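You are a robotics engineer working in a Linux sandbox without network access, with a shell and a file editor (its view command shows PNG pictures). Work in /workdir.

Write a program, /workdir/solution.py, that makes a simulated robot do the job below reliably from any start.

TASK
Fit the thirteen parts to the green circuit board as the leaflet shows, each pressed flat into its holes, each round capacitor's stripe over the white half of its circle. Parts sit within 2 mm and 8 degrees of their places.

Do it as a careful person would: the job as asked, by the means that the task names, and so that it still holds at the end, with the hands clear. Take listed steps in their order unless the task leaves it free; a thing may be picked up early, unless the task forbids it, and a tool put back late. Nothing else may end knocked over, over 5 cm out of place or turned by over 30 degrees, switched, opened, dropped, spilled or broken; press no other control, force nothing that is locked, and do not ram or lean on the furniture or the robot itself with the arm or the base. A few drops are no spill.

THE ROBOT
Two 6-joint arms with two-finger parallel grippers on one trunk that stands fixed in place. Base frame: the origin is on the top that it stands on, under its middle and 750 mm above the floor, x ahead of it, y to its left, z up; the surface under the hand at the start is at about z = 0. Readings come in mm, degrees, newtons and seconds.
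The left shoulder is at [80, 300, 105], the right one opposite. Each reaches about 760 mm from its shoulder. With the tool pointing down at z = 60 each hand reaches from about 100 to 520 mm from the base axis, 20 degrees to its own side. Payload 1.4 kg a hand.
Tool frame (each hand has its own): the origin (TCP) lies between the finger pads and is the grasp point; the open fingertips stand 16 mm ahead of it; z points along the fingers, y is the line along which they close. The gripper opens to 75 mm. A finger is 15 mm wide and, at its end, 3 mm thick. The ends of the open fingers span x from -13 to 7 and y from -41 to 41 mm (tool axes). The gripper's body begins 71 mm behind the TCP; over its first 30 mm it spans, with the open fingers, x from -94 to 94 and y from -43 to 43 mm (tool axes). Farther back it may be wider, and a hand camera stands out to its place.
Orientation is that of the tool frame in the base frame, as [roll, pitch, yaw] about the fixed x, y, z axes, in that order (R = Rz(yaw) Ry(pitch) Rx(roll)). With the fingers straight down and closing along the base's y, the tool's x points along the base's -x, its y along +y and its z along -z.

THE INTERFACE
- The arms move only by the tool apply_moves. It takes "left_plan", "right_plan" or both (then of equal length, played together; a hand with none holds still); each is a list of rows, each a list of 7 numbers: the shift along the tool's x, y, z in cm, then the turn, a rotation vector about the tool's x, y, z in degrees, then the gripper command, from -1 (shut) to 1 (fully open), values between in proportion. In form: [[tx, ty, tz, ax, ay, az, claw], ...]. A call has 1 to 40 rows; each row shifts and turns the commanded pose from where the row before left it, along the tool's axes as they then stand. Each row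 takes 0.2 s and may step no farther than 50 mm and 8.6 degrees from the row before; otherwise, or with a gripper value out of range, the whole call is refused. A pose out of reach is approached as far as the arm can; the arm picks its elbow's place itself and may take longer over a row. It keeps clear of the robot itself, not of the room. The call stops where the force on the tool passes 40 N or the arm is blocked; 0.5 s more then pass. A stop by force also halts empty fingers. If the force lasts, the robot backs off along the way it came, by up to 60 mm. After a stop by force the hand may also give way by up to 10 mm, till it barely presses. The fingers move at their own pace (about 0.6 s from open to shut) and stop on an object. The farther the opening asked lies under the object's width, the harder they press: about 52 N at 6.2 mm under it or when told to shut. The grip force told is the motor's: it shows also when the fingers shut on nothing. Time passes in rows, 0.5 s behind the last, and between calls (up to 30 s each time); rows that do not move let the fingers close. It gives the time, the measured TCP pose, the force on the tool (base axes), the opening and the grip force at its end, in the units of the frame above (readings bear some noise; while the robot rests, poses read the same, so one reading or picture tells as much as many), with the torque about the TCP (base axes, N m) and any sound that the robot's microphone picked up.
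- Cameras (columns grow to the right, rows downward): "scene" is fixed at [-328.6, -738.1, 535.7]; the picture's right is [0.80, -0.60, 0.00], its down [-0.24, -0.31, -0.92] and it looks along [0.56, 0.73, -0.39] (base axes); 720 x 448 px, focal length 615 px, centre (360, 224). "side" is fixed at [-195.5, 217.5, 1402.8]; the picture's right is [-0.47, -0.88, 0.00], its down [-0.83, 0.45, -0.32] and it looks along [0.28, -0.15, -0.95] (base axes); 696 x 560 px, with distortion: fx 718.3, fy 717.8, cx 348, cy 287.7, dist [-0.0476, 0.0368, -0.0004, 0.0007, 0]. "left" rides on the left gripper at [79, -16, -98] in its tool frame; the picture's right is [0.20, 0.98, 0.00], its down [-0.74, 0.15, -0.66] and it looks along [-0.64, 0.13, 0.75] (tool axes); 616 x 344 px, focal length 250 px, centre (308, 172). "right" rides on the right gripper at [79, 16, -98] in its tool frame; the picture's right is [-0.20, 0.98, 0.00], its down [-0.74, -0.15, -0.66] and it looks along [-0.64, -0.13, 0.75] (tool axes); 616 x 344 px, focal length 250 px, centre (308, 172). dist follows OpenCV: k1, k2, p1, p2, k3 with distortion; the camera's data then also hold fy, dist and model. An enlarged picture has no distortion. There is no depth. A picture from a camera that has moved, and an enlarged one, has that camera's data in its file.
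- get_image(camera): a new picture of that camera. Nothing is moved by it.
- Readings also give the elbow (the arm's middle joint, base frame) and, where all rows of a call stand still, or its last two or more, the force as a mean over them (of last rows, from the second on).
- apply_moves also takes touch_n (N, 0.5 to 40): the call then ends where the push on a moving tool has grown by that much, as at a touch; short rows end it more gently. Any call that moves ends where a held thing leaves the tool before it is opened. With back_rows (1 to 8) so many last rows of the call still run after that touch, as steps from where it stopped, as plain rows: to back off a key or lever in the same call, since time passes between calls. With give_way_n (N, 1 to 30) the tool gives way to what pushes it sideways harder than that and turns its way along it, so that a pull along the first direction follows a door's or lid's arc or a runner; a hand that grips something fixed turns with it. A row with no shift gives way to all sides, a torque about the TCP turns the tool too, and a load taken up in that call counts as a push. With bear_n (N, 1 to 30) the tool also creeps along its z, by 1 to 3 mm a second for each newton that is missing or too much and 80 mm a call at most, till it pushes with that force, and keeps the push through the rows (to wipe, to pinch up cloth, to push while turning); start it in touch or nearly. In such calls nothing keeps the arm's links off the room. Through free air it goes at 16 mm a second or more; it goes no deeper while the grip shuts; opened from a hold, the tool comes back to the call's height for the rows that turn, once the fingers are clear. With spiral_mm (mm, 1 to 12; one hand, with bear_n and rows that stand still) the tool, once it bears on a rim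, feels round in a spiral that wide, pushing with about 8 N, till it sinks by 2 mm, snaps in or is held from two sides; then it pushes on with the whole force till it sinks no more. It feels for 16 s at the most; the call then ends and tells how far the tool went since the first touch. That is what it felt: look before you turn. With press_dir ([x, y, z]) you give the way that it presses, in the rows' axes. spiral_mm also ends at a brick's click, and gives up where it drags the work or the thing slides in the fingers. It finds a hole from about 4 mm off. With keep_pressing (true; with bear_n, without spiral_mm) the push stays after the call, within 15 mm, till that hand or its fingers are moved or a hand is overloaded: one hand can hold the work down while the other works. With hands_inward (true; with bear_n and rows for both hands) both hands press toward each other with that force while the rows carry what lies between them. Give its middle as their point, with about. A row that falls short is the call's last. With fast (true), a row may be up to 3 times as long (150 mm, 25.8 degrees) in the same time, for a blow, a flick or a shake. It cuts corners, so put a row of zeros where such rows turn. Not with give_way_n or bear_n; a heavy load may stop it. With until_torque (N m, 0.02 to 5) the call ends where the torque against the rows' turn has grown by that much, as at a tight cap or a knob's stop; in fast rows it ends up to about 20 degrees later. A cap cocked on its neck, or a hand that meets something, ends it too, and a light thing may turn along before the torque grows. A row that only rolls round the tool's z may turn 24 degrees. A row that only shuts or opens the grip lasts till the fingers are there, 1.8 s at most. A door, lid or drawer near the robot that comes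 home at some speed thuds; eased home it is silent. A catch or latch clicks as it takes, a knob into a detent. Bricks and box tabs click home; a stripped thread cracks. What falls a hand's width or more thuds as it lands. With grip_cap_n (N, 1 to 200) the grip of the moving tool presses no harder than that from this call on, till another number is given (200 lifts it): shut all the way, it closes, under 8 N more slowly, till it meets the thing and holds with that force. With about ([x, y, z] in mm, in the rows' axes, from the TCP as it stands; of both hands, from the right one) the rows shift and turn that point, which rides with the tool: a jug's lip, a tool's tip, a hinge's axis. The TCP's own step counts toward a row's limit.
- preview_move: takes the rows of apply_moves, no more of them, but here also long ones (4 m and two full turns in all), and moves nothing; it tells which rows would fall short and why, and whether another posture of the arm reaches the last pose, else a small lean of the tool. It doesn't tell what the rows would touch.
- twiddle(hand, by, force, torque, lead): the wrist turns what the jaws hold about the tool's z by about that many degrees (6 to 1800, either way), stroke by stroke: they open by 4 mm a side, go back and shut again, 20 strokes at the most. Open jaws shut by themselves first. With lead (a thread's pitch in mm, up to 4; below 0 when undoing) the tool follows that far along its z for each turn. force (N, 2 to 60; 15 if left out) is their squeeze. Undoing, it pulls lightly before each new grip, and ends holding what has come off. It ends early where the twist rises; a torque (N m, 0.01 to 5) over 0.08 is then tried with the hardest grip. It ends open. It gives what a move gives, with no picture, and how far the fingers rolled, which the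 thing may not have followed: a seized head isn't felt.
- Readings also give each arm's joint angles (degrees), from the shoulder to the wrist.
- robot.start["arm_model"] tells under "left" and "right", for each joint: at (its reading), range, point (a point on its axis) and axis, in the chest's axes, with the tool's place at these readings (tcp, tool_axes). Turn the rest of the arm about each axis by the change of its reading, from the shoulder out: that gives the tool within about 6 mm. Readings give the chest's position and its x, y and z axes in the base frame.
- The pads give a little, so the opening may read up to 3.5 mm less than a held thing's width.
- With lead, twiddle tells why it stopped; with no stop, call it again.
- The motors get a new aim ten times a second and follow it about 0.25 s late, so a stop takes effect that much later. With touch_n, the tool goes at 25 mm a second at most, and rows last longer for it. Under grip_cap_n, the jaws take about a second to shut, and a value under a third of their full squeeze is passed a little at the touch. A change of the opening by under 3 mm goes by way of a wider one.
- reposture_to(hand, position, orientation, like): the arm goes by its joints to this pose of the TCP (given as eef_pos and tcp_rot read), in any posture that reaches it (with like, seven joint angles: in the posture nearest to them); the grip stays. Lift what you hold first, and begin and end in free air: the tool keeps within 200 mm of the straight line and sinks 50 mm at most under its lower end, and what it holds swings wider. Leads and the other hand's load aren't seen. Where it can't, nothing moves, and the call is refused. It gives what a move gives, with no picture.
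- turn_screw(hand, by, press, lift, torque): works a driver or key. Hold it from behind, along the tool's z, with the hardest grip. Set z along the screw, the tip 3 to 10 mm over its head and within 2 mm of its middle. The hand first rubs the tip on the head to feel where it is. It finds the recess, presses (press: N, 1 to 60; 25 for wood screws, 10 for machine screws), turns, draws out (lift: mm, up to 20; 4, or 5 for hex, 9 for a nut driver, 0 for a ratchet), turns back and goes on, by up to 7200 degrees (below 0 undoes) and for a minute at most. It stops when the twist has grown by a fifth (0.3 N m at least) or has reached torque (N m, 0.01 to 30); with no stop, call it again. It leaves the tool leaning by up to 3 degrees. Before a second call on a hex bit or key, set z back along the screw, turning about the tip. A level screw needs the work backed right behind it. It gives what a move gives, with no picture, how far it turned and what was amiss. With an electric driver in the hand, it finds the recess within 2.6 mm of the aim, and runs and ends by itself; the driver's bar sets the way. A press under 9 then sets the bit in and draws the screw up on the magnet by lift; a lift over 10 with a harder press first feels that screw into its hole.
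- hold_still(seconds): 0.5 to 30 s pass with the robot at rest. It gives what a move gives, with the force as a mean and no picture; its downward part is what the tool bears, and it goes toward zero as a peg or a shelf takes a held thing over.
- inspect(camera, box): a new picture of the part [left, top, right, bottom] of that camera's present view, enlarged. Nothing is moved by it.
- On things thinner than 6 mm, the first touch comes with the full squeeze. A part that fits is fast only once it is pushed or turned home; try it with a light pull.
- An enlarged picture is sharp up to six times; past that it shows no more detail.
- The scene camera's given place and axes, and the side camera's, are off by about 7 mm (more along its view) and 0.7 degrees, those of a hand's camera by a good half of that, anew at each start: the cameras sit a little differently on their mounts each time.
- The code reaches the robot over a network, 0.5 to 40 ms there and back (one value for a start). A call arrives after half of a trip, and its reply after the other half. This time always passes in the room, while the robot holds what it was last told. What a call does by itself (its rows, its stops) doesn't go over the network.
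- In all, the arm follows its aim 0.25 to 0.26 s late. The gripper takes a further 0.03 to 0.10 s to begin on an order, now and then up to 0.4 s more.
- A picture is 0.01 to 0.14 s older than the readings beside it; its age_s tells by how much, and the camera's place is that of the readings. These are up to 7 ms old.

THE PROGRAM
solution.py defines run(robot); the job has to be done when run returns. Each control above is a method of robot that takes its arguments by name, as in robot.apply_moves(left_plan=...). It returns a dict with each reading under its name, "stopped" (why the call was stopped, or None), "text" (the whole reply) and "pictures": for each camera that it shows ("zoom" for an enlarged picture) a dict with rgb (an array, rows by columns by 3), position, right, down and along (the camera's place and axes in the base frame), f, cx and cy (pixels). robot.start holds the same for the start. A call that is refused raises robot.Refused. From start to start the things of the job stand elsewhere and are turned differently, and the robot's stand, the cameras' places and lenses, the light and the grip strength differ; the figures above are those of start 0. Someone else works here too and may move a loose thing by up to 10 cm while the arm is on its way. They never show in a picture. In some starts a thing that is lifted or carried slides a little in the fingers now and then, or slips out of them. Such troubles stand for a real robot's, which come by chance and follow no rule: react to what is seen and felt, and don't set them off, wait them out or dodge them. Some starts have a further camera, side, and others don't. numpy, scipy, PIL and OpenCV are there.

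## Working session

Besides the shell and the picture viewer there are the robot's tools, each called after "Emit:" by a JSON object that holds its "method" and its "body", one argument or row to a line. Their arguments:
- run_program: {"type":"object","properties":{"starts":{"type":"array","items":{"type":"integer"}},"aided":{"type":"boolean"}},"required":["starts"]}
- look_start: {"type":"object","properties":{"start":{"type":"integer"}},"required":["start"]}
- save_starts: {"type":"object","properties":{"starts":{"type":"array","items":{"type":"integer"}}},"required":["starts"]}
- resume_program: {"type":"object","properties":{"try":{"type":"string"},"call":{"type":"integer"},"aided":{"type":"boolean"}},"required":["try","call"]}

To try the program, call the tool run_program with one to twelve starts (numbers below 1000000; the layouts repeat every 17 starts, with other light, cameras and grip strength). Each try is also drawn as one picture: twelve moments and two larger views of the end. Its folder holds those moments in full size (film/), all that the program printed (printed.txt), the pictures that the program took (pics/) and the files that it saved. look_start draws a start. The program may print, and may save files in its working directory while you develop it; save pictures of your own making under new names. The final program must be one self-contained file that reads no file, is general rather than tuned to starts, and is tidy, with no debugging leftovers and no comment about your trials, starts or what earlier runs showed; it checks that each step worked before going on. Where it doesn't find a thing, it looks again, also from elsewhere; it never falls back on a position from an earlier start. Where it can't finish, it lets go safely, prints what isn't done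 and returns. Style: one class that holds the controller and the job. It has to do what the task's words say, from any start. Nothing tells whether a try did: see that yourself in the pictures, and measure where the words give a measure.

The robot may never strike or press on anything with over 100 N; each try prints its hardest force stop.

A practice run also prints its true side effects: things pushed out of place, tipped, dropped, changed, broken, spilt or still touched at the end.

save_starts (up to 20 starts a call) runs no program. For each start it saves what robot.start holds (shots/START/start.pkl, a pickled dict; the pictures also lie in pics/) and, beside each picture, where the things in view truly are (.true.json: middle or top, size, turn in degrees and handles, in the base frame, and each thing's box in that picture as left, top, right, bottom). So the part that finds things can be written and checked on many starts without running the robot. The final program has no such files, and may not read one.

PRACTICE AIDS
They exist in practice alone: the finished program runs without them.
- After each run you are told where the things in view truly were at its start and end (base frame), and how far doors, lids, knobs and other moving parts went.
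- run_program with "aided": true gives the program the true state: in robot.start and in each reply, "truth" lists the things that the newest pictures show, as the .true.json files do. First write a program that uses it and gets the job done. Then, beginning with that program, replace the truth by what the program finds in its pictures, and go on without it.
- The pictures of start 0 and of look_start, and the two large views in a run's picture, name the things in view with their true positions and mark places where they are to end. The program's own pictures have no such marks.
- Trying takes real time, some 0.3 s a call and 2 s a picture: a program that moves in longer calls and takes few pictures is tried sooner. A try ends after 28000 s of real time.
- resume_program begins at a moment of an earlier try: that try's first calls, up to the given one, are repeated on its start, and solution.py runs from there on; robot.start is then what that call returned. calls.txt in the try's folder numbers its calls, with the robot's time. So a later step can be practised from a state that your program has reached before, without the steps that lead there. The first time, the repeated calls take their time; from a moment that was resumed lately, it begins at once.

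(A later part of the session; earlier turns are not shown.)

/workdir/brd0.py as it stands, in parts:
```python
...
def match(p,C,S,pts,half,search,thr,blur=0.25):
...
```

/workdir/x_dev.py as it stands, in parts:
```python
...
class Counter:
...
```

Emit:
{"method": "run_program", "body": {
  "starts": [51,52,53,54,55,56,57,58,59,60,61,62]
}}

```text
start 51: the program ran to its end; ended at 1847 s after 1424 calls; force stops 0; side effects: none; picture: runs/027_start51/film.png
truly, at the start (base frame, mm): black mains inlet middle [102.0, 91.0, 8.0], turned -80.0 degrees; yellow film capacitor middle [99.0, 155.0, 5.0], turned -158.0 degrees; blue varistor middle [369.0, -25.0, 4.0], turned -114.0 degrees; mains choke middle [331.0, 337.0, 14.0], turned -103.0 degrees; large black capacitor middle [173.0, 55.0, 18.0], turned -27.0 degrees; silver heat sink middle [112.0, 9.0, 7.0], turned 173.0 degrees; yellow transformer middle [338.0, 73.0, 21.0], turned 179.0 degrees; black heat sink middle [177.0, -85.0, 7.0], turned 135.0 degrees; green terminal block middle [201.0, -139.0, 8.0], turned 62.0 degrees; copper rod coil middle [345.0, -215.0, 7.0], turned -133.0 degrees; small green capacitor middle [374.0, -186.0, 6.0], turned -131.0 degrees; small green capacitor middle [412.0, -289.0, 6.0], turned 53.0 degrees; small green capacitor middle [421.0, -360.0, 6.0], turned 65.0 degrees; small spares box middle [445.0, 299.0, 51.0], turned -91.0 degrees; small spares box middle [448.0, 235.0, 51.0], turned -90.0 degrees; small spares box middle [451.0, 363.0, 51.0], turned -92.0 degrees
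truly, at the end (base frame, mm): black mains inlet middle [251.0, 28.0, 27.0], turned -89.0 degrees; yellow film capacitor middle [297.0, 24.0, 29.0], turned -90.0 degrees; blue varistor middle [297.0, -6.0, 30.0], turned -89.0 degrees; mains choke middle [251.0, -8.0, 31.0], turned -90.0 degrees; large black capacitor middle [251.0, -48.0, 36.0], turned -91.0 degrees; silver heat sink middle [302.0, -46.0, 36.0], turned -89.0 degrees; yellow transformer middle [275.0, -93.0, 35.0], turned -90.0 degrees; black heat sink middle [306.0, -132.0, 36.0], turned -90.0 degrees; green terminal block middle [301.0, -170.0, 27.0], turned -90.0 degrees; copper rod coil middle [269.0, -160.0, 31.0], turned 88.0 degrees; small green capacitor middle [269.0, -131.0, 32.0], turned -89.0 degrees; small green capacitor middle [241.0, -131.0, 32.0], turned -90.0 degrees; small green capacitor middle [241.0, -160.0, 32.0], turned -91.0 degrees; yellow-label adapter lead middle [249.0, -581.0, 4.0]; yellow-label wall adapter middle [346.0, -554.0, 13.0], turned -94.0 degrees; yellow-ring barrel plug middle [352.0, -613.0, 6.0], turned -94.0 degrees
All parts are fitted.

start 52: the program ran to its end; ended at 1858 s after 1445 calls; force stops 0; side effects: none; picture: runs/027_start52/film.png
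truly, at the start (base frame, mm): black mains inlet middle [130.0, 220.0, 8.0], turned 17.0 degrees; yellow film capacitor middle [289.0, 259.0, 19.0], turned -145.0 degrees; blue varistor middle [118.0, 167.0, 4.0], turned -98.0 degrees; mains choke middle [231.0, 442.0, 14.0], turned 34.0 degrees; large black capacitor middle [334.0, 457.0, 18.0], turned 60.0 degrees; silver heat sink middle [373.0, 77.0, 7.0], turned -52.0 degrees; yellow transformer middle [149.0, 113.0, 17.0], turned -10.0 degrees; black heat sink middle [403.0, -250.0, 7.0], turned -84.0 degrees; green terminal block middle [360.0, -43.0, 6.0], turned 132.0 degrees; copper rod coil middle [145.0, -212.0, 7.0], turned 174.0 degrees; small green capacitor middle [106.0, -6.0, 6.0], turned 156.0 degrees; small green capacitor middle [318.0, -106.0, 6.0], turned 75.0 degrees; small green capacitor middle [157.0, -9.0, 6.0], turned -99.0 degrees; small spares box middle [448.0, 335.0, 51.0], turned -90.0 degrees; small spares box middle [445.0, 335.0, 17.0], turned -92.0 degrees; small spares box middle [445.0, 399.0, 51.0], turned -91.0 degrees
truly, at the end (base frame, mm): black mains inlet middle [251.0, 128.0, 27.0], turned -91.0 degrees; yellow film capacitor middle [297.0, 124.0, 29.0], turned -90.0 degrees; blue varistor middle [297.0, 94.0, 30.0], turned -89.0 degrees; mains choke middle [251.0, 92.0, 31.0], turned -91.0 degrees; large black capacitor middle [251.0, 52.0, 36.0], turned -89.0 degrees; silver heat sink middle [302.0, 54.0, 36.0], turned -90.0 degrees; yellow transformer middle [275.0, 7.0, 35.0], turned -90.0 degrees; black heat sink middle [306.0, -32.0, 36.0], turned -90.0 degrees; green terminal block middle [301.0, -70.0, 27.0], turned -90.0 degrees; copper rod coil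 middle [269.0, -60.0, 31.0], turned -84.0 degrees; small green capacitor middle [241.0, -60.0, 32.0], turned -90.0 degrees; small green capacitor middle [269.0, -31.0, 32.0], turned -91.0 degrees; small green capacitor middle [241.0, -31.0, 32.0], turned -91.0 degrees; yellow-label adapter lead middle [249.0, -481.0, 4.0]; yellow-label wall adapter middle [346.0, -454.0, 13.0], turned -94.0 degrees; red-label wall adapter middle [346.0, -589.0, 13.0], turned -87.0 degrees
All parts are fitted.

start 53: the program ran to its end; ended at 2063 s after 1548 calls; force stops 0; side effects: none; picture: runs/027_start53/film.png
truly, at the start (base frame, mm): black mains inlet middle [175.0, 190.0, 8.0], turned -130.0 degrees; yellow film capacitor middle [149.0, 37.0, 5.0], turned -178.0 degrees; blue varistor middle [339.0, 540.0, 4.0], turned -155.0 degrees; mains choke middle [241.0, 522.0, 14.0], turned 36.0 degrees; large black capacitor middle [167.0, 263.0, 13.0], turned -2.0 degrees; silver heat sink middle [157.0, 340.0, 7.0], turned -118.0 degrees; yellow transformer middle [70.0, 483.0, 17.0], turned -121.0 degrees; black heat sink middle [342.0, -208.0, 10.0], turned 92.0 degrees; green terminal block middle [355.0, -6.0, 6.0], turned 106.0 degrees; copper rod coil middle [188.0, 45.0, 7.0], turned 98.0 degrees; small green capacitor middle [103.0, -79.0, 6.0], turned -171.0 degrees; small green capacitor middle [146.0, -210.0, 6.0], turned -84.0 degrees; small green capacitor middle [260.0, -274.0, 6.0], turned 175.0 degrees; yellow-label wall adapter middle [346.0, -354.0, 13.0], turned -94.0 degrees; leaflet middle [482.0, 157.0, 133.0], turned -90.0 degrees; yellow-ring barrel plug middle [352.0, -413.0, 6.0], turned -94.0 degrees
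truly, at the end (base frame, mm): black mains inlet middle [251.0, 228.0, 27.0], turned -90.0 degrees; yellow film capacitor middle [297.0, 224.0, 29.0], turned 91.0 degrees; blue varistor middle [297.0, 194.0, 30.0], turned 90.0 degrees; mains choke middle [251.0, 192.0, 31.0], turned -91.0 degrees; large black capacitor middle [251.0, 152.0, 36.0], turned -89.0 degrees; silver heat sink middle [302.0, 154.0, 36.0], turned -91.0 degrees; yellow transformer middle [275.0, 107.0, 35.0], turned -90.0 degrees; black heat sink middle [306.0, 68.0, 36.0], turned -90.0 degrees; green terminal block middle [301.0, 30.0, 27.0], turned -91.0 degrees; copper rod coil middle [269.0, 40.0, 31.0], turned 96.0 degrees; small green capacitor middle [269.0, 69.0, 32.0], turned -91.0 degrees; small green capacitor middle [241.0, 69.0, 32.0], turned -91.0 degrees; small green capacitor middle [241.0, 40.0, 32.0], turned -91.0 degrees; red-label wall adapter middle [346.0, -489.0, 13.0], turned -87.0 degrees; yellow-label adapter lead middle [249.0, -381.0, 4.0]; yellow-ring barrel plug middle [352.0, -413.0, 6.0], turned -94.0 degrees
All parts are fitted.

start 54: the program ran to its end; ended at 1939 s after 1475 calls; force stops 0; side effects: none; picture: runs/027_start54/film.png
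truly, at the start (base frame, mm): black mains inlet middle [222.0, 277.0, 8.0], turned -111.0 degrees; yellow film capacitor middle [374.0, 252.0, 5.0], turned 157.0 degrees; blue varistor middle [313.0, 417.0, 18.0], turned 91.0 degrees; mains choke middle [279.0, 539.0, 14.0], turned 66.0 degrees; large black capacitor middle [140.0, 141.0, 18.0], turned -15.0 degrees; silver heat sink middle [120.0, 429.0, 7.0], turned -154.0 degrees; yellow transformer middle [269.0, 274.0, 20.0], turned 91.0 degrees; black heat sink middle [249.0, -224.0, 7.0], turned 11.0 degrees; green terminal block middle [322.0, -23.0, 6.0], turned -7.0 degrees; copper rod coil middle [143.0, 48.0, 7.0], turned -126.0 degrees; small green capacitor middle [157.0, -245.0, 6.0], turned 165.0 degrees; small green capacitor middle [142.0, -26.0, 6.0], turned 4.0 degrees; small green capacitor middle [383.0, -237.0, 6.0], turned -77.0 degrees; yellow-label wall adapter middle [346.0, -354.0, 13.0], turned -94.0 degrees; small spares box middle [448.0, 435.0, 51.0], turned -90.0 degrees; yellow-ring barrel plug middle [352.0, -413.0, 6.0], turned -94.0 degrees
truly, at the end (base frame, mm): black mains inlet middle [251.0, 228.0, 27.0], turned -90.0 degrees; yellow film capacitor middle [297.0, 224.0, 29.0], turned -89.0 degrees; blue varistor middle [297.0, 194.0, 30.0], turned -90.0 degrees; mains choke middle [251.0, 192.0, 31.0], turned -90.0 degrees; large black capacitor middle [251.0, 152.0, 36.0], turned -90.0 degrees; silver heat sink middle [302.0, 154.0, 36.0], turned -90.0 degrees; yellow transformer middle [275.0, 107.0, 35.0], turned -90.0 degrees; black heat sink middle [306.0, 68.0, 36.0], turned -91.0 degrees; green terminal block middle [301.0, 30.0, 27.0], turned -90.0 degrees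; copper rod coil middle [269.0, 40.0, 31.0], turned 91.0 degrees; small green capacitor middle [241.0, 69.0, 32.0], turned -90.0 degrees; small green capacitor middle [269.0, 69.0, 32.0], turned -90.0 degrees; small green capacitor middle [241.0, 40.0, 32.0], turned -90.0 degrees; red-label wall adapter middle [346.0, -489.0, 13.0], turned -87.0 degrees; yellow-label adapter lead middle [249.0, -381.0, 4.0]; yellow-ring barrel plug middle [352.0, -413.0, 6.0], turned -94.0 degrees
All parts are fitted.

start 55: the program ran to its end; ended at 1993 s after 1476 calls; force stops 0; side effects: none; picture: runs/027_start55/film.png
truly, at the start (base frame, mm): black mains inlet middle [82.0, 627.0, 8.0], turned -133.0 degrees; yellow film capacitor middle [320.0, 818.0, 5.0], turned 108.0 degrees; blue varistor middle [145.0, 747.0, 4.0], turned 81.0 degrees; mains choke middle [301.0, 786.0, 12.0], turned 168.0 degrees; large black capacitor middle [87.0, 781.0, 18.0], turned -8.0 degrees; silver heat sink middle [368.0, 567.0, 7.0], turned -48.0 degrees; yellow transformer middle [339.0, 633.0, 27.0], turned 180.0 degrees; black heat sink middle [132.0, 470.0, 7.0], turned 51.0 degrees; green terminal block middle [427.0, 49.0, 6.0], turned 116.0 degrees; copper rod coil middle [185.0, 403.0, 7.0], turned -52.0 degrees; small green capacitor middle [436.0, 191.0, 6.0], turned -18.0 degrees; small green capacitor middle [266.0, 23.0, 6.0], turned 91.0 degrees; small green capacitor middle [216.0, 15.0, 6.0], turned -165.0 degrees; red-label wall adapter middle [346.0, -189.0, 13.0], turned -87.0 degrees; yellow-ring barrel plug middle [352.0, -113.0, 6.0], turned -94.0 degrees; burn-in chart middle [609.0, -180.0, 94.0], turned -90.0 degrees
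truly, at the end (base frame, mm): black mains inlet middle [251.0, 528.0, 27.0], turned -90.0 degrees; yellow film capacitor middle [297.0, 524.0, 29.0], turned 91.0 degrees; blue varistor middle [297.0, 494.0, 30.0], turned -90.0 degrees; mains choke middle [251.0, 492.0, 31.0], turned 90.0 degrees; large black capacitor middle [251.0, 452.0, 36.0], turned -89.0 degrees; silver heat sink middle [302.0, 454.0, 36.0], turned -89.0 degrees; yellow transformer middle [275.0, 407.0, 35.0], turned -90.0 degrees; black heat sink middle [306.0, 368.0, 36.0], turned -90.0 degrees; green terminal block middle [301.0, 330.0, 27.0], turned -90.0 degrees; copper rod coil middle [269.0, 340.0, 31.0], turned -87.0 degrees; small green capacitor middle [269.0, 369.0, 32.0], turned -91.0 degrees; small green capacitor middle [241.0, 340.0, 32.0], turned -88.0 degrees; small green capacitor middle [241.0, 369.0, 32.0], turned -90.0 degrees; leaflet middle [494.0, 436.0, 133.0], turned -90.0 degrees; small spares box middle [448.0, 735.0, 51.0], turned -90.0 degrees; small spares box middle [445.0, 735.0, 17.0], turned -92.0 degrees
All parts are fitted.

start 56: the program ran to its end; ended at 2438 s after 1837 calls; force stops 3, the hardest at 55 N; side effects: none; picture: runs/027_start56/film.png
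truly, at the start (base frame, mm): black mains inlet middle [335.0, 479.0, 20.0], turned -173.0 degrees; yellow film capacitor middle [288.0, 328.0, 5.0], turned 91.0 degrees; blue varistor middle [169.0, 265.0, 4.0], turned 117.0 degrees; mains choke middle [195.0, 210.0, 14.0], turned 109.0 degrees; large black capacitor middle [110.0, 399.0, 18.0], turned 30.0 degrees; silver heat sink middle [196.0, 545.0, 7.0], turned -138.0 degrees; yellow transformer middle [133.0, 198.0, 17.0], turned 174.0 degrees; black heat sink middle [386.0, -147.0, 11.0], turned -139.0 degrees; green terminal block middle [153.0, -158.0, 6.0], turned 71.0 degrees; copper rod coil middle [208.0, -166.0, 7.0], turned -86.0 degrees; small green capacitor middle [261.0, -246.0, 6.0], turned -120.0 degrees; small green capacitor middle [218.0, 38.0, 6.0], turned 137.0 degrees; small green capacitor middle [119.0, 90.0, 6.0], turned 12.0 degrees; yellow-label wall adapter middle [346.0, -304.0, 13.0], turned -94.0 degrees; yellow-ring barrel plug middle [352.0, -363.0, 6.0], turned -94.0 degrees; leaflet middle [506.0, 190.0, 133.0], turned -90.0 degrees
truly, at the end (base frame, mm): black mains inlet middle [251.0, 278.0, 27.0], turned -90.0 degrees; yellow film capacitor middle [297.0, 274.0, 29.0], turned 91.0 degrees; blue varistor middle [297.0, 244.0, 30.0], turned 90.0 degrees; mains choke middle [251.0, 242.0, 31.0], turned -90.0 degrees; large black capacitor middle [251.0, 202.0, 36.0], turned -90.0 degrees; silver heat sink middle [302.0, 204.0, 36.0], turned -90.0 degrees; yellow transformer middle [275.0, 157.0, 35.0], turned -90.0 degrees; black heat sink middle [306.0, 118.0, 36.0], turned -90.0 degrees; green terminal block middle [301.0, 80.0, 27.0], turned -89.0 degrees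; copper rod coil middle [269.0, 90.0, 31.0], turned -97.0 degrees; small green capacitor middle [241.0, 90.0, 32.0], turned -91.0 degrees; small green capacitor middle [241.0, 119.0, 32.0], turned -90.0 degrees; small green capacitor middle [269.0, 119.0, 32.0], turned -89.0 degrees; red-label wall adapter middle [346.0, -439.0, 13.0], turned -87.0 degrees; yellow-label adapter lead middle [249.0, -331.0, 4.0]; yellow-ring barrel plug middle [352.0, -363.0, 6.0], turned -94.0 degrees
All parts are fitted.

start 57: the program ran to its end; ended at 3206 s after 2358 calls; force stops 8, the hardest at 40 N; side effects: none; picture: runs/027_start57/film.png
truly, at the start (base frame, mm): black mains inlet middle [229.0, 305.0, 8.0], turned -77.0 degrees; yellow film capacitor middle [36.0, 73.0, 5.0], turned -109.0 degrees; blue varistor middle [372.0, 77.0, 4.0], turned 179.0 degrees; mains choke middle [159.0, -53.0, 14.0], turned -15.0 degrees; large black capacitor middle [101.0, -48.0, 18.0], turned -36.0 degrees; silver heat sink middle [354.0, 308.0, 7.0], turned 69.0 degrees; yellow transformer middle [334.0, 152.0, 27.0], turned -80.0 degrees; black heat sink middle [130.0, -395.0, 7.0], turned 124.0 degrees; green terminal block middle [127.0, 23.0, 6.0], turned 52.0 degrees; copper rod coil middle [134.0, -182.0, 7.0], turned 163.0 degrees; small green capacitor middle [350.0, -10.0, 6.0], turned -148.0 degrees; small green capacitor middle [431.0, -313.0, 6.0], turned -54.0 degrees; small green capacitor middle [115.0, -229.0, 6.0], turned -43.0 degrees; small spares box middle [445.0, 299.0, 51.0], turned -91.0 degrees; small spares box middle [448.0, 235.0, 51.0], turned -90.0 degrees; small spares box middle [451.0, 363.0, 51.0], turned -92.0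 degrees
truly, at the end (base frame, mm): black mains inlet middle [251.0, 28.0, 27.0], turned -90.0 degrees; yellow film capacitor middle [297.0, 24.0, 29.0], turned -90.0 degrees; blue varistor middle [297.0, -6.0, 30.0], turned -90.0 degrees; mains choke middle [251.0, -8.0, 31.0], turned -90.0 degrees; large black capacitor middle [251.0, -48.0, 36.0], turned -90.0 degrees; silver heat sink middle [302.0, -46.0, 36.0], turned -90.0 degrees; yellow transformer middle [336.0, 152.0, 28.0], turned -80.0 degrees; black heat sink middle [306.0, -132.0, 36.0], turned -91.0 degrees; green terminal block middle [301.0, -170.0, 27.0], turned -89.0 degrees; copper rod coil middle [269.0, -160.0, 31.0], turned -89.0 degrees; small green capacitor middle [269.0, -131.0, 32.0], turned -90.0 degrees; small green capacitor middle [241.0, -131.0, 32.0], turned -89.0 degrees; small green capacitor middle [241.0, -160.0, 32.0], turned -91.0 degrees; small spares box middle [448.0, 235.0, 51.0], turned -90.0 degrees; small spares box middle [445.0, 235.0, 17.0], turned -92.0 degrees; yellow-label adapter lead middle [249.0, -581.0, 4.0]

start 58: the program ran to its end; ended at 2034 s after 1537 calls; force stops 2, the hardest at 45 N; side effects: none; picture: runs/027_start58/film.png
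truly, at the start (base frame, mm): black mains inlet middle [88.0, -13.0, 8.0], turned 130.0 degrees; yellow film capacitor middle [145.0, 179.0, 5.0], turned -111.0 degrees; blue varistor middle [38.0, 166.0, 4.0], turned 163.0 degrees; mains choke middle [169.0, 91.0, 14.0], turned 61.0 degrees; large black capacitor middle [128.0, 376.0, 18.0], turned 104.0 degrees; silver heat sink middle [365.0, 147.0, 8.0], turned 55.0 degrees; yellow transformer middle [347.0, 396.0, 17.0], turned -134.0 degrees; black heat sink middle [147.0, -57.0, 7.0], turned -71.0 degrees; green terminal block middle [7.0, -160.0, 6.0], turned 121.0 degrees; copper rod coil middle [296.0, -340.0, 7.0], turned 42.0 degrees; small green capacitor middle [481.0, -214.0, 6.0], turned 95.0 degrees; small green capacitor middle [178.0, -71.0, 6.0], turned -162.0 degrees; small green capacitor middle [186.0, -159.0, 25.0], turned 46.0 degrees; small spares box middle [448.0, 335.0, 51.0], turned -90.0 degrees; small spares box middle [445.0, 335.0, 17.0], turned -92.0 degrees; small spares box middle [445.0, 399.0, 51.0], turned -91.0 degrees
truly, at the end (base frame, mm): black mains inlet middle [251.0, 128.0, 27.0], turned -90.0 degrees; yellow film capacitor middle [297.0, 124.0, 29.0], turned 90.0 degrees; blue varistor middle [297.0, 94.0, 30.0], turned -91.0 degrees; mains choke middle [251.0, 92.0, 31.0], turned 89.0 degrees; large black capacitor middle [251.0, 52.0, 36.0], turned -90.0 degrees; silver heat sink middle [302.0, 54.0, 36.0], turned -89.0 degrees; yellow transformer middle [275.0, 7.0, 35.0], turned -90.0 degrees; black heat sink middle [306.0, -32.0, 36.0], turned -90.0 degrees; green terminal block middle [301.0, -70.0, 27.0], turned -91.0 degrees; copper rod coil middle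 [269.0, -60.0, 31.0], turned 95.0 degrees; small green capacitor middle [241.0, -60.0, 32.0], turned -90.0 degrees; small green capacitor middle [269.0, -31.0, 32.0], turned -92.0 degrees; small green capacitor middle [241.0, -31.0, 32.0], turned -90.0 degrees; yellow-label adapter lead middle [249.0, -481.0, 4.0]; yellow-label wall adapter middle [346.0, -454.0, 13.0], turned -94.0 degrees; yellow-ring barrel plug middle [352.0, -513.0, 6.0], turned -94.0 degrees
All parts are fitted.

start 59: the program ran to its end; ended at 2444 s after 1801 calls; force stops 0; side effects: none; picture: runs/027_start59/film.png
truly, at the start (base frame, mm): black mains inlet middle [137.0, 632.0, 8.0], turned 164.0 degrees; yellow film capacitor middle [208.0, 751.0, 5.0], turned 27.0 degrees; blue varistor middle [353.0, 368.0, 4.0], turned -102.0 degrees; mains choke middle [119.0, 583.0, 14.0], turned -88.0 degrees; large black capacitor middle [115.0, 385.0, 18.0], turned 12.0 degrees; silver heat sink middle [268.0, 608.0, 21.0], turned -21.0 degrees; yellow transformer middle [313.0, 697.0, 17.0], turned -156.0 degrees; black heat sink middle [137.0, 204.0, 7.0], turned -65.0 degrees; green terminal block middle [153.0, -55.0, 6.0], turned 54.0 degrees; copper rod coil middle [495.0, 7.0, 7.0], turned 84.0 degrees; small green capacitor middle [105.0, 149.0, 6.0], turned 156.0 degrees; small green capacitor middle [448.0, 80.0, 6.0], turned 38.0 degrees; small green capacitor middle [22.0, 99.0, 6.0], turned -71.0 degrees; leaflet middle [503.0, 338.0, 133.0], turned -89.0 degrees; red-label wall adapter middle [346.0, -289.0, 13.0], turned -87.0 degrees; yellow-ring barrel plug middle [352.0, -213.0, 6.0], turned -94.0 degrees
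truly, at the end (base frame, mm): black mains inlet middle [251.0, 428.0, 27.0], turned -90.0 degrees; yellow film capacitor middle [297.0, 424.0, 29.0], turned -89.0 degrees; blue varistor middle [297.0, 394.0, 30.0], turned 90.0 degrees; mains choke middle [251.0, 392.0, 31.0], turned -90.0 degrees; large black capacitor middle [251.0, 352.0, 36.0], turned -94.0 degrees; silver heat sink middle [302.0, 354.0, 36.0], turned -90.0 degrees; yellow transformer middle [275.0, 307.0, 35.0], turned -90.0 degrees; black heat sink middle [306.0, 268.0, 36.0], turned -90.0 degrees; green terminal block middle [301.0, 230.0, 27.0], turned -89.0 degrees; copper rod coil middle [269.0, 240.0, 31.0], turned -84.0 degrees; small green capacitor middle [269.0, 269.0, 32.0], turned -90.0 degrees; small green capacitor middle [241.0, 240.0, 32.0], turned -90.0 degrees; small green capacitor middle [241.0, 269.0, 32.0], turned -90.0 degrees; small spares box middle [448.0, 635.0, 51.0], turned -90.0 degrees; small spares box middle [445.0, 635.0, 17.0], turned -92.0 degrees; red-label wall adapter middle [346.0, -289.0, 13.0], turned -87.0 degrees
All parts are fitted.

start 60: the program ran to its end; ended at 1713 s after 1338 calls; force stops 3, the hardest at 44 N; side effects: none; picture: runs/027_start60/film.png
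truly, at the start (base frame, mm): black mains inlet middle [79.0, 103.0, 8.0], turned -166.0 degrees; yellow film capacitor middle [347.0, 284.0, 19.0], turned 141.0 degrees; blue varistor middle [194.0, 379.0, 4.0], turned 155.0 degrees; mains choke middle [170.0, 136.0, 14.0], turned -97.0 degrees; large black capacitor middle [135.0, 45.0, 18.0], turned 64.0 degrees; silver heat sink middle [149.0, 275.0, 7.0], turned -72.0 degrees; yellow transformer middle [242.0, 440.0, 17.0], turned -64.0 degrees; black heat sink middle [303.0, -114.0, 18.0], turned 21.0 degrees; green terminal block middle [358.0, -181.0, 20.0], turned 145.0 degrees; copper rod coil middle [222.0, -172.0, 23.0], turned -180.0 degrees; small green capacitor middle [231.0, -374.0, 6.0], turned 159.0 degrees; small green capacitor middle [182.0, 45.0, 6.0], turned 154.0 degrees; small green capacitor middle [142.0, -57.0, 6.0], turned -28.0 degrees; small spares box middle [448.0, 335.0, 51.0], turned -90.0 degrees; small spares box middle [445.0, 335.0, 17.0], turned -92.0 degrees; small spares box middle [445.0, 399.0, 51.0], turned -91.0 degrees
truly, at the end (base frame, mm): black mains inlet middle [251.0, 128.0, 27.0], turned -90.0 degrees; yellow film capacitor middle [297.0, 124.0, 29.0], turned -90.0 degrees; blue varistor middle [297.0, 94.0, 30.0], turned -90.0 degrees; mains choke middle [251.0, 92.0, 31.0], turned -90.0 degrees; large black capacitor middle [251.0, 52.0, 36.0], turned -91.0 degrees; silver heat sink middle [302.0, 54.0, 36.0], turned -90.0 degrees; yellow transformer middle [275.0, 7.0, 35.0], turned -90.0 degrees; black heat sink middle [306.0, -32.0, 36.0], turned -90.0 degrees; green terminal block middle [301.0, -70.0, 27.0], turned -89.0 degrees; copper rod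 coil middle [269.0, -60.0, 31.0], turned -84.0 degrees; small green capacitor middle [241.0, -60.0, 32.0], turned -89.0 degrees; small green capacitor middle [269.0, -31.0, 32.0], turned -90.0 degrees; small green capacitor middle [241.0, -31.0, 32.0], turned -91.0 degrees; yellow-label adapter lead middle [249.0, -481.0, 4.0]; red-label wall adapter middle [346.0, -589.0, 13.0], turned -87.0 degrees; yellow-label wall adapter middle [346.0, -454.0, 13.0], turned -94.0 degrees
All parts are fitted.

start 61: the program ran to its end; ended at 2141 s after 1646 calls; force stops 0; side effects: none; picture: runs/027_start61/film.png
truly, at the start (base frame, mm): black mains inlet middle [340.0, 326.0, 8.0], turned -124.0 degrees; yellow film capacitor middle [317.0, 414.0, 19.0], turned -84.0 degrees; blue varistor middle [375.0, 299.0, 4.0], turned 92.0 degrees; mains choke middle [172.0, 559.0, 14.0], turned -29.0 degrees; large black capacitor middle [123.0, 198.0, 18.0], turned -42.0 degrees; silver heat sink middle [183.0, 308.0, 7.0], turned -81.0 degrees; yellow transformer middle [299.0, 571.0, 17.0], turned 75.0 degrees; black heat sink middle [364.0, 140.0, 7.0], turned 43.0 degrees; green terminal block middle [258.0, -214.0, 6.0], turned 73.0 degrees; copper rod coil middle [104.0, 65.0, 7.0], turned 162.0 degrees; small green capacitor middle [62.0, 96.0, 6.0], turned -36.0 degrees; small green capacitor middle [411.0, -91.0, 6.0], turned -53.0 degrees; small green capacitor middle [167.0, 110.0, 6.0], turned 17.0 degrees; yellow-label wall adapter middle [346.0, -304.0, 13.0], turned -94.0 degrees; leaflet middle [505.0, 226.0, 133.0], turned -90.0 degrees; yellow-ring barrel plug middle [352.0, -363.0, 6.0], turned -94.0 degrees
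truly, at the end (base frame, mm): black mains inlet middle [251.0, 278.0, 27.0], turned -90.0 degrees; yellow film capacitor middle [297.0, 274.0, 29.0], turned -89.0 degrees; blue varistor middle [297.0, 244.0, 30.0], turned 90.0 degrees; mains choke middle [251.0, 242.0, 31.0], turned -90.0 degrees; large black capacitor middle [251.0, 202.0, 36.0], turned -90.0 degrees; silver heat sink middle [302.0, 204.0, 36.0], turned -90.0 degrees; yellow transformer middle [275.0, 157.0, 35.0], turned -90.0 degrees; black heat sink middle [306.0, 118.0, 36.0], turned -90.0 degrees; green terminal block middle [301.0, 80.0, 27.0], turned -90.0 degrees; copper rod coil middle [269.0, 90.0, 31.0], turned 90.0 degrees; small green capacitor middle [241.0, 119.0, 32.0], turned -93.0 degrees; small green capacitor middle [241.0, 90.0, 32.0], turned -90.0 degrees; small green capacitor middle [269.0, 119.0, 32.0], turned -90.0 degrees; red-label wall adapter middle [346.0, -439.0, 13.0], turned -87.0 degrees; yellow-label adapter lead middle [249.0, -331.0, 4.0]; small spares box middle [445.0, 549.0, 51.0], turned -91.0 degrees
All parts are fitted.

start 62: the program ran to its end; ended at 2590 s after 2011 calls; force stops 1, the hardest at 40 N; side effects: none; picture: runs/027_start62/film.png
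truly, at the start (base frame, mm): black mains inlet middle [238.0, 512.0, 8.0], turned 37.0 degrees; yellow film capacitor middle [129.0, 125.0, 5.0], turned 91.0 degrees; blue varistor middle [368.0, 233.0, 4.0], turned -146.0 degrees; mains choke middle [233.0, 273.0, 12.0], turned 71.0 degrees; large black capacitor middle [331.0, 473.0, 18.0], turned 170.0 degrees; silver heat sink middle [369.0, 282.0, 10.0], turned -71.0 degrees; yellow transformer middle [362.0, 71.0, 17.0], turned 94.0 degrees; black heat sink middle [279.0, -20.0, 14.0], turned 180.0 degrees; green terminal block middle [233.0, -278.0, 6.0], turned -54.0 degrees; copper rod coil middle [68.0, -39.0, 7.0], turned -122.0 degrees; small green capacitor middle [257.0, -115.0, 20.0], turned -171.0 degrees; small green capacitor middle [168.0, 168.0, 6.0], turned -160.0 degrees; small green capacitor middle [112.0, -212.0, 6.0], turned -71.0 degrees; yellow-label wall adapter middle [346.0, -354.0, 13.0], turned -94.0 degrees; leaflet middle [507.0, 176.0, 133.0], turned -89.0 degrees; small spares box middle [448.0, 435.0, 51.0], turned -90.0 degrees
truly, at the end (base frame, mm): black mains inlet middle [251.0, 228.0, 27.0], turned -90.0 degrees; yellow film capacitor middle [297.0, 224.0, 29.0], turned -89.0 degrees; blue varistor middle [297.0, 194.0, 30.0], turned -90.0 degrees; mains choke middle [251.0, 192.0, 31.0], turned -90.0 degrees; large black capacitor middle [251.0, 152.0, 36.0], turned -91.0 degrees; silver heat sink middle [302.0, 154.0, 36.0], turned -90.0 degrees; yellow transformer middle [275.0, 107.0, 35.0], turned -90.0 degrees; black heat sink middle [306.0, 68.0, 36.0], turned -90.0 degrees; green terminal block middle [301.0, 30.0, 27.0], turned -90.0 degrees; copper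 rod coil middle [269.0, 40.0, 31.0], turned -96.0 degrees; small green capacitor middle [241.0, 69.0, 32.0], turned -90.0 degrees; small green capacitor middle [269.0, 69.0, 32.0], turned -89.0 degrees; small green capacitor middle [241.0, 40.0, 32.0], turned -90.0 degrees; red-label wall adapter middle [346.0, -489.0, 13.0], turned -87.0 degrees; yellow-label adapter lead middle [249.0, -381.0, 4.0]; yellow-ring barrel plug middle [352.0, -413.0, 6.0], turned -94.0 degrees
All parts are fitted.
```

View /workdir/runs/027_start51/film.png

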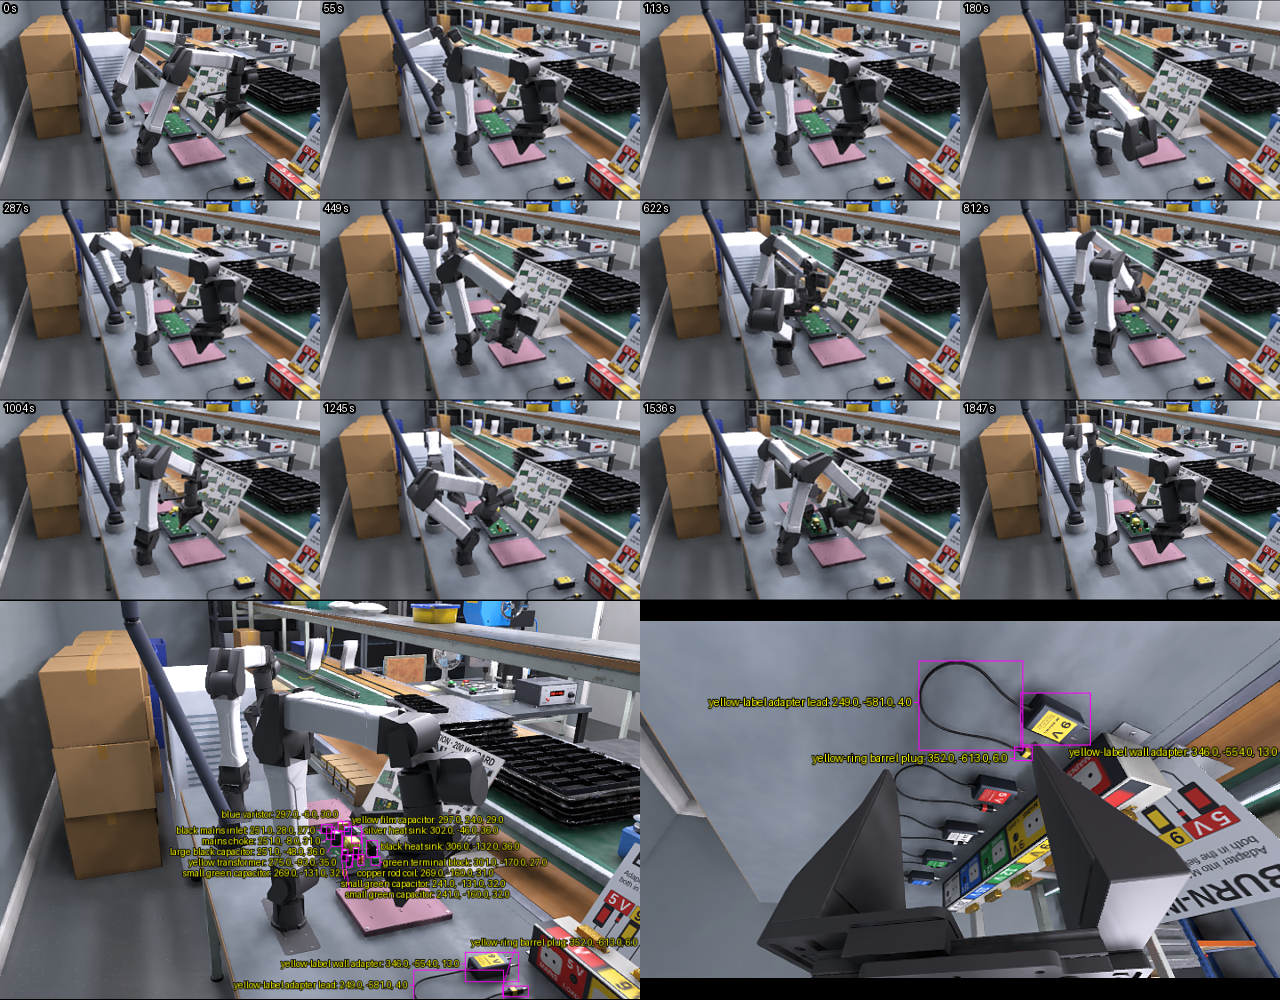

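```bash
cd /workdir && cp -r src src_bak_run027
cat > t_sum.py <<'EOF'
import re,glob,sys,collections
C=collections.Counter()
for f in sorted(glob.glob(f'runs/{sys.argv[1]}_start*/log.txt'),key=lambda f:int(f.split('start')[1].split('/')[0])):
    s=f.split('start')[1].split('/')[0]
    if sys.argv[2:] and s not in sys.argv[2:]:continue
    out=[];cur=None;n=0
    for l in open(f):
        m=re.match(r'\[(\d+) (\d+)s cpu (\d+)\] (.*)',l)
        if m:
            n=m[1];t=m[4]
            if t.startswith('====='):cur=[t[10:].replace(' capacitor','').replace(' heat sink',''),n,'',int(m[2])];out.append(cur)
            elif cur:
                for k,c in(('pick','P'),('hand_over','H'),('present','s'),('insert','I'),('put_down','D'),('drag','G'),('measure','m'),('survey ','V'),('examine','e'),('FAILED','!FAIL')):
                    if t.startswith(k):cur[2]+=c
                if t.startswith('end'):end=t+' %ss cpu %s'%(m[2],m[3])
        elif cur:
            if 'line_up' in l:cur[2]+='.'
            elif 'TROUBLE' in l:cur[2]+='!';C[re.sub(r'\b(left|right|terminal|inlet|varistor|coil|choke|transformer|\w+ capacitor|\w+ heat sink) ?','',l.split('@')[0][10:])]+=1
            elif 'stopped' in l:cur[2]+='#'
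            elif 'heard' in l:cur[2]+=''.join(c for k,c in(('snap','*'),('pop','^'),('thud','~')) if k in l)
    norm=lambda x:re.sub(r'^Ve+','',x)
    print(s,end,'|',' '.join(f'{a}@{b}:{norm(c)}' for a,b,c,_ in out if not re.fullmatch(r'(PH?s?I\.{1,2}\*)?m',norm(c))))
for k,v in C.most_common():print(v,k)
EOF
python3 t_sum.py 027
```

```text
51 end rss 210 1847s cpu 149 | terminal@153:P!PI.**m inlet@451:PI.**m varistor@514:PHI.**m film@585:GePHI.**m coil@672:P!P!PDePHsI.**^^m choke@815:PI.**m small@859:PHsI.**m small@928:PHsI.**m small@1003:PHsI.**m transformer@1074:PI.**m large@1124:PsI.**m!m silver@1179:PHI.**m black@1241:PHI.**m inlet@1310:m!m!m!m!m!m!m
52 end rss 216 1858s cpu 146 | terminal@141:PHDePHI.**m inlet@466:PDePHI.**m varistor@554:PHI.**m film@623:PHI.**m coil@686:PHsI.**m choke@761:PI.**m small@807:PHsI.**m small@894:PHsI.**m small@977:PHsI.**m transformer@1058:PI.**m large@1108:PsI.**m silver@1164:PH!sI.m black@1252:PDePHI.**m film@1362:m!m!m
53 end rss 213 2063s cpu 184 | terminal@141:PHI.**m inlet@427:PI.**m varistor@476:PHI.**m film@547:PH!H!H!H!DePHI.**m coil@713:P!eVeePHsI.**m!m!m!m!m!m!m choke@836:PI.**m small@892:PHsI.**m small@963:PH!HsI.**m small@1060:PHsDePHsI.**m transformer@1192:PI.**m large@1241:PHsI.**m silver@1316:PHI.**m black@1386:PHI.**m film@1471:m!m small@1508:m!m
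54 end rss 214 1939s cpu 142 | terminal@141:GeGeGeGeGeGeGeGeGeVePDePHI.**m inlet@566:PI.**m varistor@605:PHI.**m film@664:PDePHI.**m coil@752:PHsI.**m choke@819:PI.**m small@858:PHsI.**m small@937:PHsI.**m small@1006:PHsI.**m transformer@1075:PI.**m large@1117:PsI.**m silver@1170:PHDePH!HI.**m black@1305:PHI.**m film@1386:m!m!m!m!m
55 end rss 236 1993s cpu 152 | terminal@155:PDePH!HI.**m inlet@437:PDePI.**m varistor@504:PDePHI.**m film@592:PDePHI.**m coil@683:PDePHsI.**m choke@777:PDePHI.**m small@880:PHsI.**m small@955:PHsI.**m small@1032:PHsI.**m transformer@1113:PI.**m large@1155:PsI.**m silver@1211:PDePHI.**m black@1297:PDePHI.**m film@1405:m!m
56 end rss 227 2438s cpu 215 | terminal@142:PHI.**m inlet@485:P!eP!eP#!D#!D#!DePI.**m varistor@612:P!PH!HI.**m film@698:PDePH!HI.**m coil@807:P!PHsI.**m choke@890:P!eGeGeGePHI.**m small@1016:PDPHsI.**m small@1101:ePHsI.**m small@1193:PH#!eVeeePH!HsI.I.I.!I.**m transformer@1406:PI.**m large@1448:P!PsI.**m silver@1504:PHI.DePHI.**m black@1648:PDePHI.**m inlet@1742:m!m film@1761:m!m choke@1780:m!m
57 end rss 215 3206s cpu 254 | terminal@155:PHI.**m inlet@428:PI.m varistor@480:PHI.**m film@547:GeGeVeGePH!H!HI.**m coil@735:PHsI.**m choke@804:PI.**m small@855:PDePHsI.**m small@962:GeG#!G!G!G!G!G!G!G!G!GeVeeeeGeGeG!!FAIL small@1104:G!G!G!GeGeVeGeP!GePDePHsI.**m transformer@1309:P#!s#!eP#!s##!eP!eP!eP#!s#!eVeP#!s#!!FAIL large@1479:PsI.**!^^I.**m inlet@1572:m!m silver@1621:PHI.**m black@1692:GeVeeeGeGeVeeGeVeGeVeGePHI.**m inlet@1992:m!m small@2036:PHsI.**m transformer@2125:eVeP#!s#!eVeP#!s##!eP!eP!eP#!s#!eVeP#!s#!!FAIL large@2358:
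58 end rss 217 2034s cpu 159 | terminal@141:P!P!P!PHDePH!H!HI.**m inlet@490:PI.**m varistor@555:GeGeVeeGePHI.**m film@717:PHI.**m coil@780:PHsI.**m choke@859:PI.**m small@900:PHsI.**m small@966:P#!eP#!#s!s!s!DePH!HsI.**m small@1108:PHsI.**m transformer@1181:PI.**m large@1235:PsI.**m silver@1292:PHI.**m black@1367:PHI.**m coil@1467:m!m
59 end rss 238 2444s cpu 218 | terminal@142:PHI.**m inlet@479:PI.**m varistor@522:GeP!GePDePH!HI.**m film@687:PDePH!HI.**m coil@794:PHsI.**m choke@869:PI.**m small@919:PHsI.**m small@1003:PDePHsI.**m small@1109:PHHHsI.**m transformer@1196:PI.**m large@1251:PDePHsI.**m silver@1493:PDePHI.**m black@1583:P!P!P!GeVePHI.**m inlet@1712:m!m!m
60 end rss 202 1713s cpu 123 | terminal@141:P#!sI.m inlet@408:P!PI.**m varistor@462:PHI.**m film@531:PH!HI.**m coil@616:P#!#sI.**m choke@686:PI.**m small@735:PHsI.**m small@812:PHsI.**m small@893:PHsI.**m transformer@966:PI.**m large@1013:P!eVePsI.**m silver@1100:PHI.**m black@1167:P!PHI.**m film@1268:m!m
61 end rss 227 2141s cpu 156 | terminal@141:PHI.**m inlet@372:PDePH!H!HI.**m varistor@488:GeGeGePDePHI.**m film@638:PDePH!H!HI.**m coil@770:PHsI.**m choke@847:PI.**m small@895:PHsI.**mm small@972:PHsI.**m small@1045:PHsI.**m transformer@1128:PI.**m large@1181:PsI.**m silver@1241:P!P!PHI.**m black@1323:PHI.**m choke@1426:m!m small@1438:mm!P^^sI.**m inlet@1551:m!m film@1570:m!m small@1607:m!m
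62 end rss 230 2590s cpu 286 | terminal@141:PHI.**m inlet@490:PI.**m varistor@530:PHI.**m film@605:PHI.**m coil@670:PHsI.**m choke@745:PH!HI..**m small@855:PHsI.**m small@932:PHsI.**m small@1005:PDePHsI.**m transformer@1101:PDePI.**m large@1173:PsI.**m silver@1226:GeVeeeeeeeeVee#eeeeeeeeeeeeeeeeeeeeeeeeeeeeeeVeeeeeeeeeeeeeeeeeePHI.**m black@1855:PI.**m varistor@1916:m!m film@1928:m!m!m!m
34 Trouble the board's print doesn't show 
30 Trouble the fingers did not get to their place 
22 NoWay no free way for the arm 
14 Trouble the arm was stopped 
7 NoWay the has the fingers 
6 Trouble the arm fell short 
6 Missing the is stuck 
3 Missing the is not where it was 
3 NoWay the arm was stopped 
3 Trouble the doesn't show in the hand 
2 Missing the fingers missed the 
1 NoWay the arm fell short 
1 Trouble the has the fingers 
1 Trouble the doesn't sit well 
```

```bash
cd /workdir && cat > sh_log.py <<'EOF'
import sys,re
run,s,lo,hi=sys.argv[1],sys.argv[2],int(sys.argv[3]),int(sys.argv[4]);n=0
pat=sys.argv[5] if len(sys.argv)>5 else ''
for l in open(f'runs/{run}_start{s}/log.txt'):
    m=re.match(r'\[(\d+) ',l) or re.search(r'(?:#|call )(\d+)',l)
    if m:n=int(m[1])
    if lo<=n<=hi and not l.startswith('  ?? call') and not (pat and re.search(pat,l)):print(re.sub(r'\[ ','[',re.sub(r' +',' ',l.rstrip()))[:210])
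EOF
python3 sh_log.py 027 52 1190 1251 'land|fit \['; echo; python3 sh_log.py 027 57 445 479 'fit \['; echo; python3 sh_log.py 027 60 355 408 'fit \['; echo;  python3 sh_log.py 027 51 775 815 'fit \['
```

```text
 TROUBLE Trouble the right arm fell short @ ['advance', 'bring', 'bring', 'hand_over', 'hand_over', 'glide', 'glide', 'follow', 'follow']
[1192 1548s cpu 116] present right
 PRESENTED turn [0.55 0.35 0.61]
[1201 1560s cpu 117] insert right tip [1.4 -0.2 14. ] z [-0.17 -0.01 -0.99]
 #1208 board right [0.09 0.62 1.16 0.05 -0.06 0.13] sup 0.87 len 140 dist 135
 lookouts 70 [0.6 0.57 0.56]
 #1212 board left [1.44 -0.48 -0.85 0.14 -0.06 -0.1 ] sup 0.88 len 318 dist 278
 across depth -0.67 side 0.07 turn [-0.2 0.15 0.46]
 #1218 board left [-1.07 -0.39 -0.03 -0.08 0.1 0.01] sup 0.86 len 191 dist 274
 across depth 0.33 side 0.05 turn [-0.2 0.21 0.55]
 across depth 0.15 side 0.18 turn [-0.16 0.21 0.48]
 line_up calls 18 miss 0.19 way 3.5 bias [0.01 -0.42 0.11 -0.35 0.1 -0.07]
 press 5.0 kin [-0.01 1.05 1.95 0.32 0.09 0.37] F [-0.5, 0.5, 3.2]
 #1233 board right [-0.35 -0.71 -1.27 -0.13 0.12 -0.25] sup 0.80 len 130 dist 125
 across depth -0.78 side 0.07 turn [-0.06 -0.17 0.3 ]
 seat: off [0.5 0.02 0.98] turn [0. -0.3 -0.07] unsure 0.3 deep
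 trail call 1235 right [0.08 -4.39 -3.34 1.04 0.58 0.08] q [53.92 39.39 67.84 69.14 81.72 -33.54]
 press 14.0 kin [0.79 0.2 2.54 0.25 -0.42 0.1 ] F [0.9, 1.9, 16.3]
 #1236 board right [-0.55 -0.33 -2.08 -0.17 0.03 -0.27] sup 0.75 len 95 dist 125
 across depth -0.10 side 0.13 turn [0. -0.27 0.15]
 seat: off [0.37 0.05 0.25] turn [0.13 -0.44 -0.2 ] unsure 0.3 HOME
 trail call 1238 right [0.09 -7.25 -4.51 1.07 0.81 0.23] q [53.89 39.42 68.34 69.05 81.78 -33.6 ]
 press 23.0 kin [2.62 -0.57 0.05 0.16 -0.82 0.01] F [-0.5, 0.1, 23.5]
 #1239 board right [-2.43 0.57 0.14 -0.1 0.38 -0.2 ] sup 0.89 len 77 dist 124
 across depth -0.07 side 0.05 turn [0.18 0.14 0.11]
 seat: off [0.6 0.19 0.25] turn [0.28 -0.54 0.03] unsure 0.3 HOME
[1243 1612s cpu 123] measure
 MEASURED silver heat sink [0.2 0.34 -0.52 0.47 -0.17 0.26]

 #446 board left [-0.29 1.05 0.36 0.08 0.13 0.17] sup 0.80 len 346 dist 219
 lookouts 70 [0.65 0.65 0.63]
 #449 board left [0.04 -1. -0.39 0. 0.02 -0.05] sup 0.81 len 349 dist 218
 #450 board right [0.22 -1.22 -0.6 -0.27 -0.12 0.01] sup 0.88 len 312 dist 262
 across depth -1.16 side 0.02 turn [-0.01 0.03 0.08]
 across depth 0.33 side 0.24 turn [0.49 -0.01 0.4 ]
 line_up calls 8 miss 0.53 way 2.3 bias [-0. -0.15 -0.28 -0.16 -0.03 0.01]
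 press 5.0 kin [-0.13 -0.87 0.54 0.31 0.41 0.35] F [-0.4, 0.7, 1.9]
 #461 board left [0.12 1.03 0.43 0.08 -0.11 -0.01] sup 0.83 len 304 dist 209
 across depth 0.63 side 0.17 turn [-0.02 -0.01 0.01]
 seat: off [-0.42 -0.16 -0.16] turn [0. 2.13 0.15] unsure 0.3 HOME
 trail call 463 left [0.31 -2.38 -3.13 3.79 2.15 0.59] q [59.98 23. 96.14 57.9 89.49 -31.28]
 press 14.0 kin [-1.15 -1.1 -1.15 0.08 1.49 0.23] F [1.1, -3.3, 15.4]
 #464 board left [1.17 0.71 0.89 0.15 -0.24 -0.14] sup 0.84 len 335 dist 210
 across depth -0.45 side 0.03 turn [0.18 -0.01 0.11]
 seat: off [-0.06 -0.31 -0.22] turn [-0.28 0.27 0. ] unsure 0.3 HOME
 trail call 466 left [-0.05 -5.35 -3.52 5.01 2.43 0.04] q [60.1 22.89 96.5 57.47 89.38 -31.25]
 press 23.0 kin [-1.16 -1.06 -1.23 -0.43 0.2 0.1 ] F [-0.2, -0.4, 23.8]
 #467 board left [1.16 0.55 1.56 0.2 -0.23 -0.13] sup 0.83 len 305 dist 210
 across depth 0.19 side 0.06 turn [0.05 -0.03 -0.01]
 seat: off [0.06 -0.24 -0.26] turn [-0.11 -0.02 -0.02] unsure 0.3 HOME
[471 573s cpu 67] measure
 MEASURED inlet [0.12 -0.1 -0.11 -0.63 -0.71 0.2 ]

[357 427s cpu 49] insert right tip [2.8 -0.4 2.8] z [-0.36 0.01 -0.93]
 lookouts 70 [0.79 0.77 0.76]
 trail call 366 left [-1.22 1.04 -2.69 1.4 -1.88 1.32] q [64.91 -18.17 124.33 35.27 105.45 -70.46]
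 across depth -1.69 side 0.02 turn [-0.23 0.21 0.29]
 across depth -0.05 side 0.07 turn [0.24 0.1 -0.17]
 across depth 0.04 side 0.10 turn [0.28 0.45 -0.5 ]
 line_up calls 18 miss 0.59 way 4.9 bias [-0.18 -0.17 -0.18 -0.24 -0.24 -0.13]
 press 5.0 kin [-0.21 0.09 -0.6 -0.17 -0.04 -0.22] F [0.0, 0.2, 3.5]
 across depth -0.15 side 0.02 turn [-0.05 1.02 -0.07]
 seat: off [0.88 -0.1 -0.03] turn [-0.67 -1.81 0.18] unsure 0.3 HOME
 trail call 391 right [0.33 -2.77 -3.7 -1.83 -1.07 0.1 ] q [40.7 10.01 112.85 43.78 73.98 -53.24]
 press 14.0 kin [0.56 -0.28 -0.73 -0.05 -1.21 0.21] F [1.0, 2.1, 16.4]
 across depth 0.06 side 0.04 turn [-0.18 1.17 0.13]
 seat: off [0.71 -0.04 -0.04] turn [-0.05 -0.92 0.1 ] unsure 0.3 HOME
 trail call 394 right [0.23 -5.02 -4.79 -3.73 -2.43 0.11] q [40.7 10.03 113.57 43.79 74.07 -53.27]
 press 23.0 kin [2.95 -2.87 -3.64 -0.5 -1.36 0.16] F [-0.6, 1.0, 23.9]
 #395 board right [-2.26 3. 4.71 0.55 0.68 -0.11] sup 0.60 len 460 dist 226
 across depth -0.01 side 0.05 turn [0.1 1.29 -0.11]
 seat: off [0.8 0.01 0.02] turn [0.36 -0.82 0.03] unsure 0.3 HOME
[399 475s cpu 51] measure
 MEASURED terminal [-0.09 0.13 -0.7 -0.22 2.41 0.73]
[408 488s cpu 51] done terminal
[408 488s cpu 51] ========= inlet
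 plan left cost 0.3 at [87. 109. 8.] up [0.31 -0. 0.95] tip [-0. -2. 6.5] lean 18 open 30
[408 488s cpu 52] pick

 across depth -0.09 side 0.02 turn [0.16 -0.02 0. ]
 seat: off [-0.35 -0.13 3.64] turn [-0.16 -0.03 0.09] unsure 0.3 entered
 !! call 779 heard snap
 trail call 779 right [0.08 -2.45 -2.51 3.85 -2.14 -0. ] q [26.87 8.43 113.26 60.87 90.13 35.74]
 press 14.0 kin [-0.54 -0.14 1.25 -0.11 -0.11 0.09] F [-0.5, -0.9, 13.8]
 !! call 781 heard pop
[782 1030s cpu 96] measure
 #788 board right [-0.38 -0.01 1.04 -0.01 0.36 0.14] sup 0.82 len 509 dist 221
 #791 board right [0.53 1.02 0.09 0.15 -0.1 0.08] sup 0.82 len 337 dist 256
 MEASURED coil [0.06 -0.16 0.19 -0.42 0.45 0. ]
[791 1043s cpu 96] done coil
[791 1043s cpu 96] ========= terminal
[791 1043s cpu 96] measure
 MEASURED terminal [-0.11 -0.03 -0.68 -0.09 2.32 0.23]
[797 1047s cpu 96] done terminal
[797 1047s cpu 96] ========= inlet
[797 1047s cpu 96] measure
 MEASURED inlet [0.04 -0.07 -0.14 -0.22 -0.52 0.79]
[803 1053s cpu 97] done inlet
[803 1053s cpu 97] ========= varistor
[803 1053s cpu 97] measure
 MEASURED varistor [-0.03 0.04 -0.43 -0.22 -0.03 1.01]
[809 1058s cpu 97] done varistor
[809 1058s cpu 97] ========= film capacitor
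[809 1058s cpu 97] measure
 MEASURED film capacitor [-0.11 0.16 -0.33 0.2 -0.06 0.07]
[815 1062s cpu 97] done film capacitor
[815 1062s cpu 97] ========= choke
 plan left cost 0.0 at [332. 337. 15.] up [0. -0. 1.] tip [-4. 0. 7.5] lean 0 open 32
[815 1062s cpu 97] pick
```

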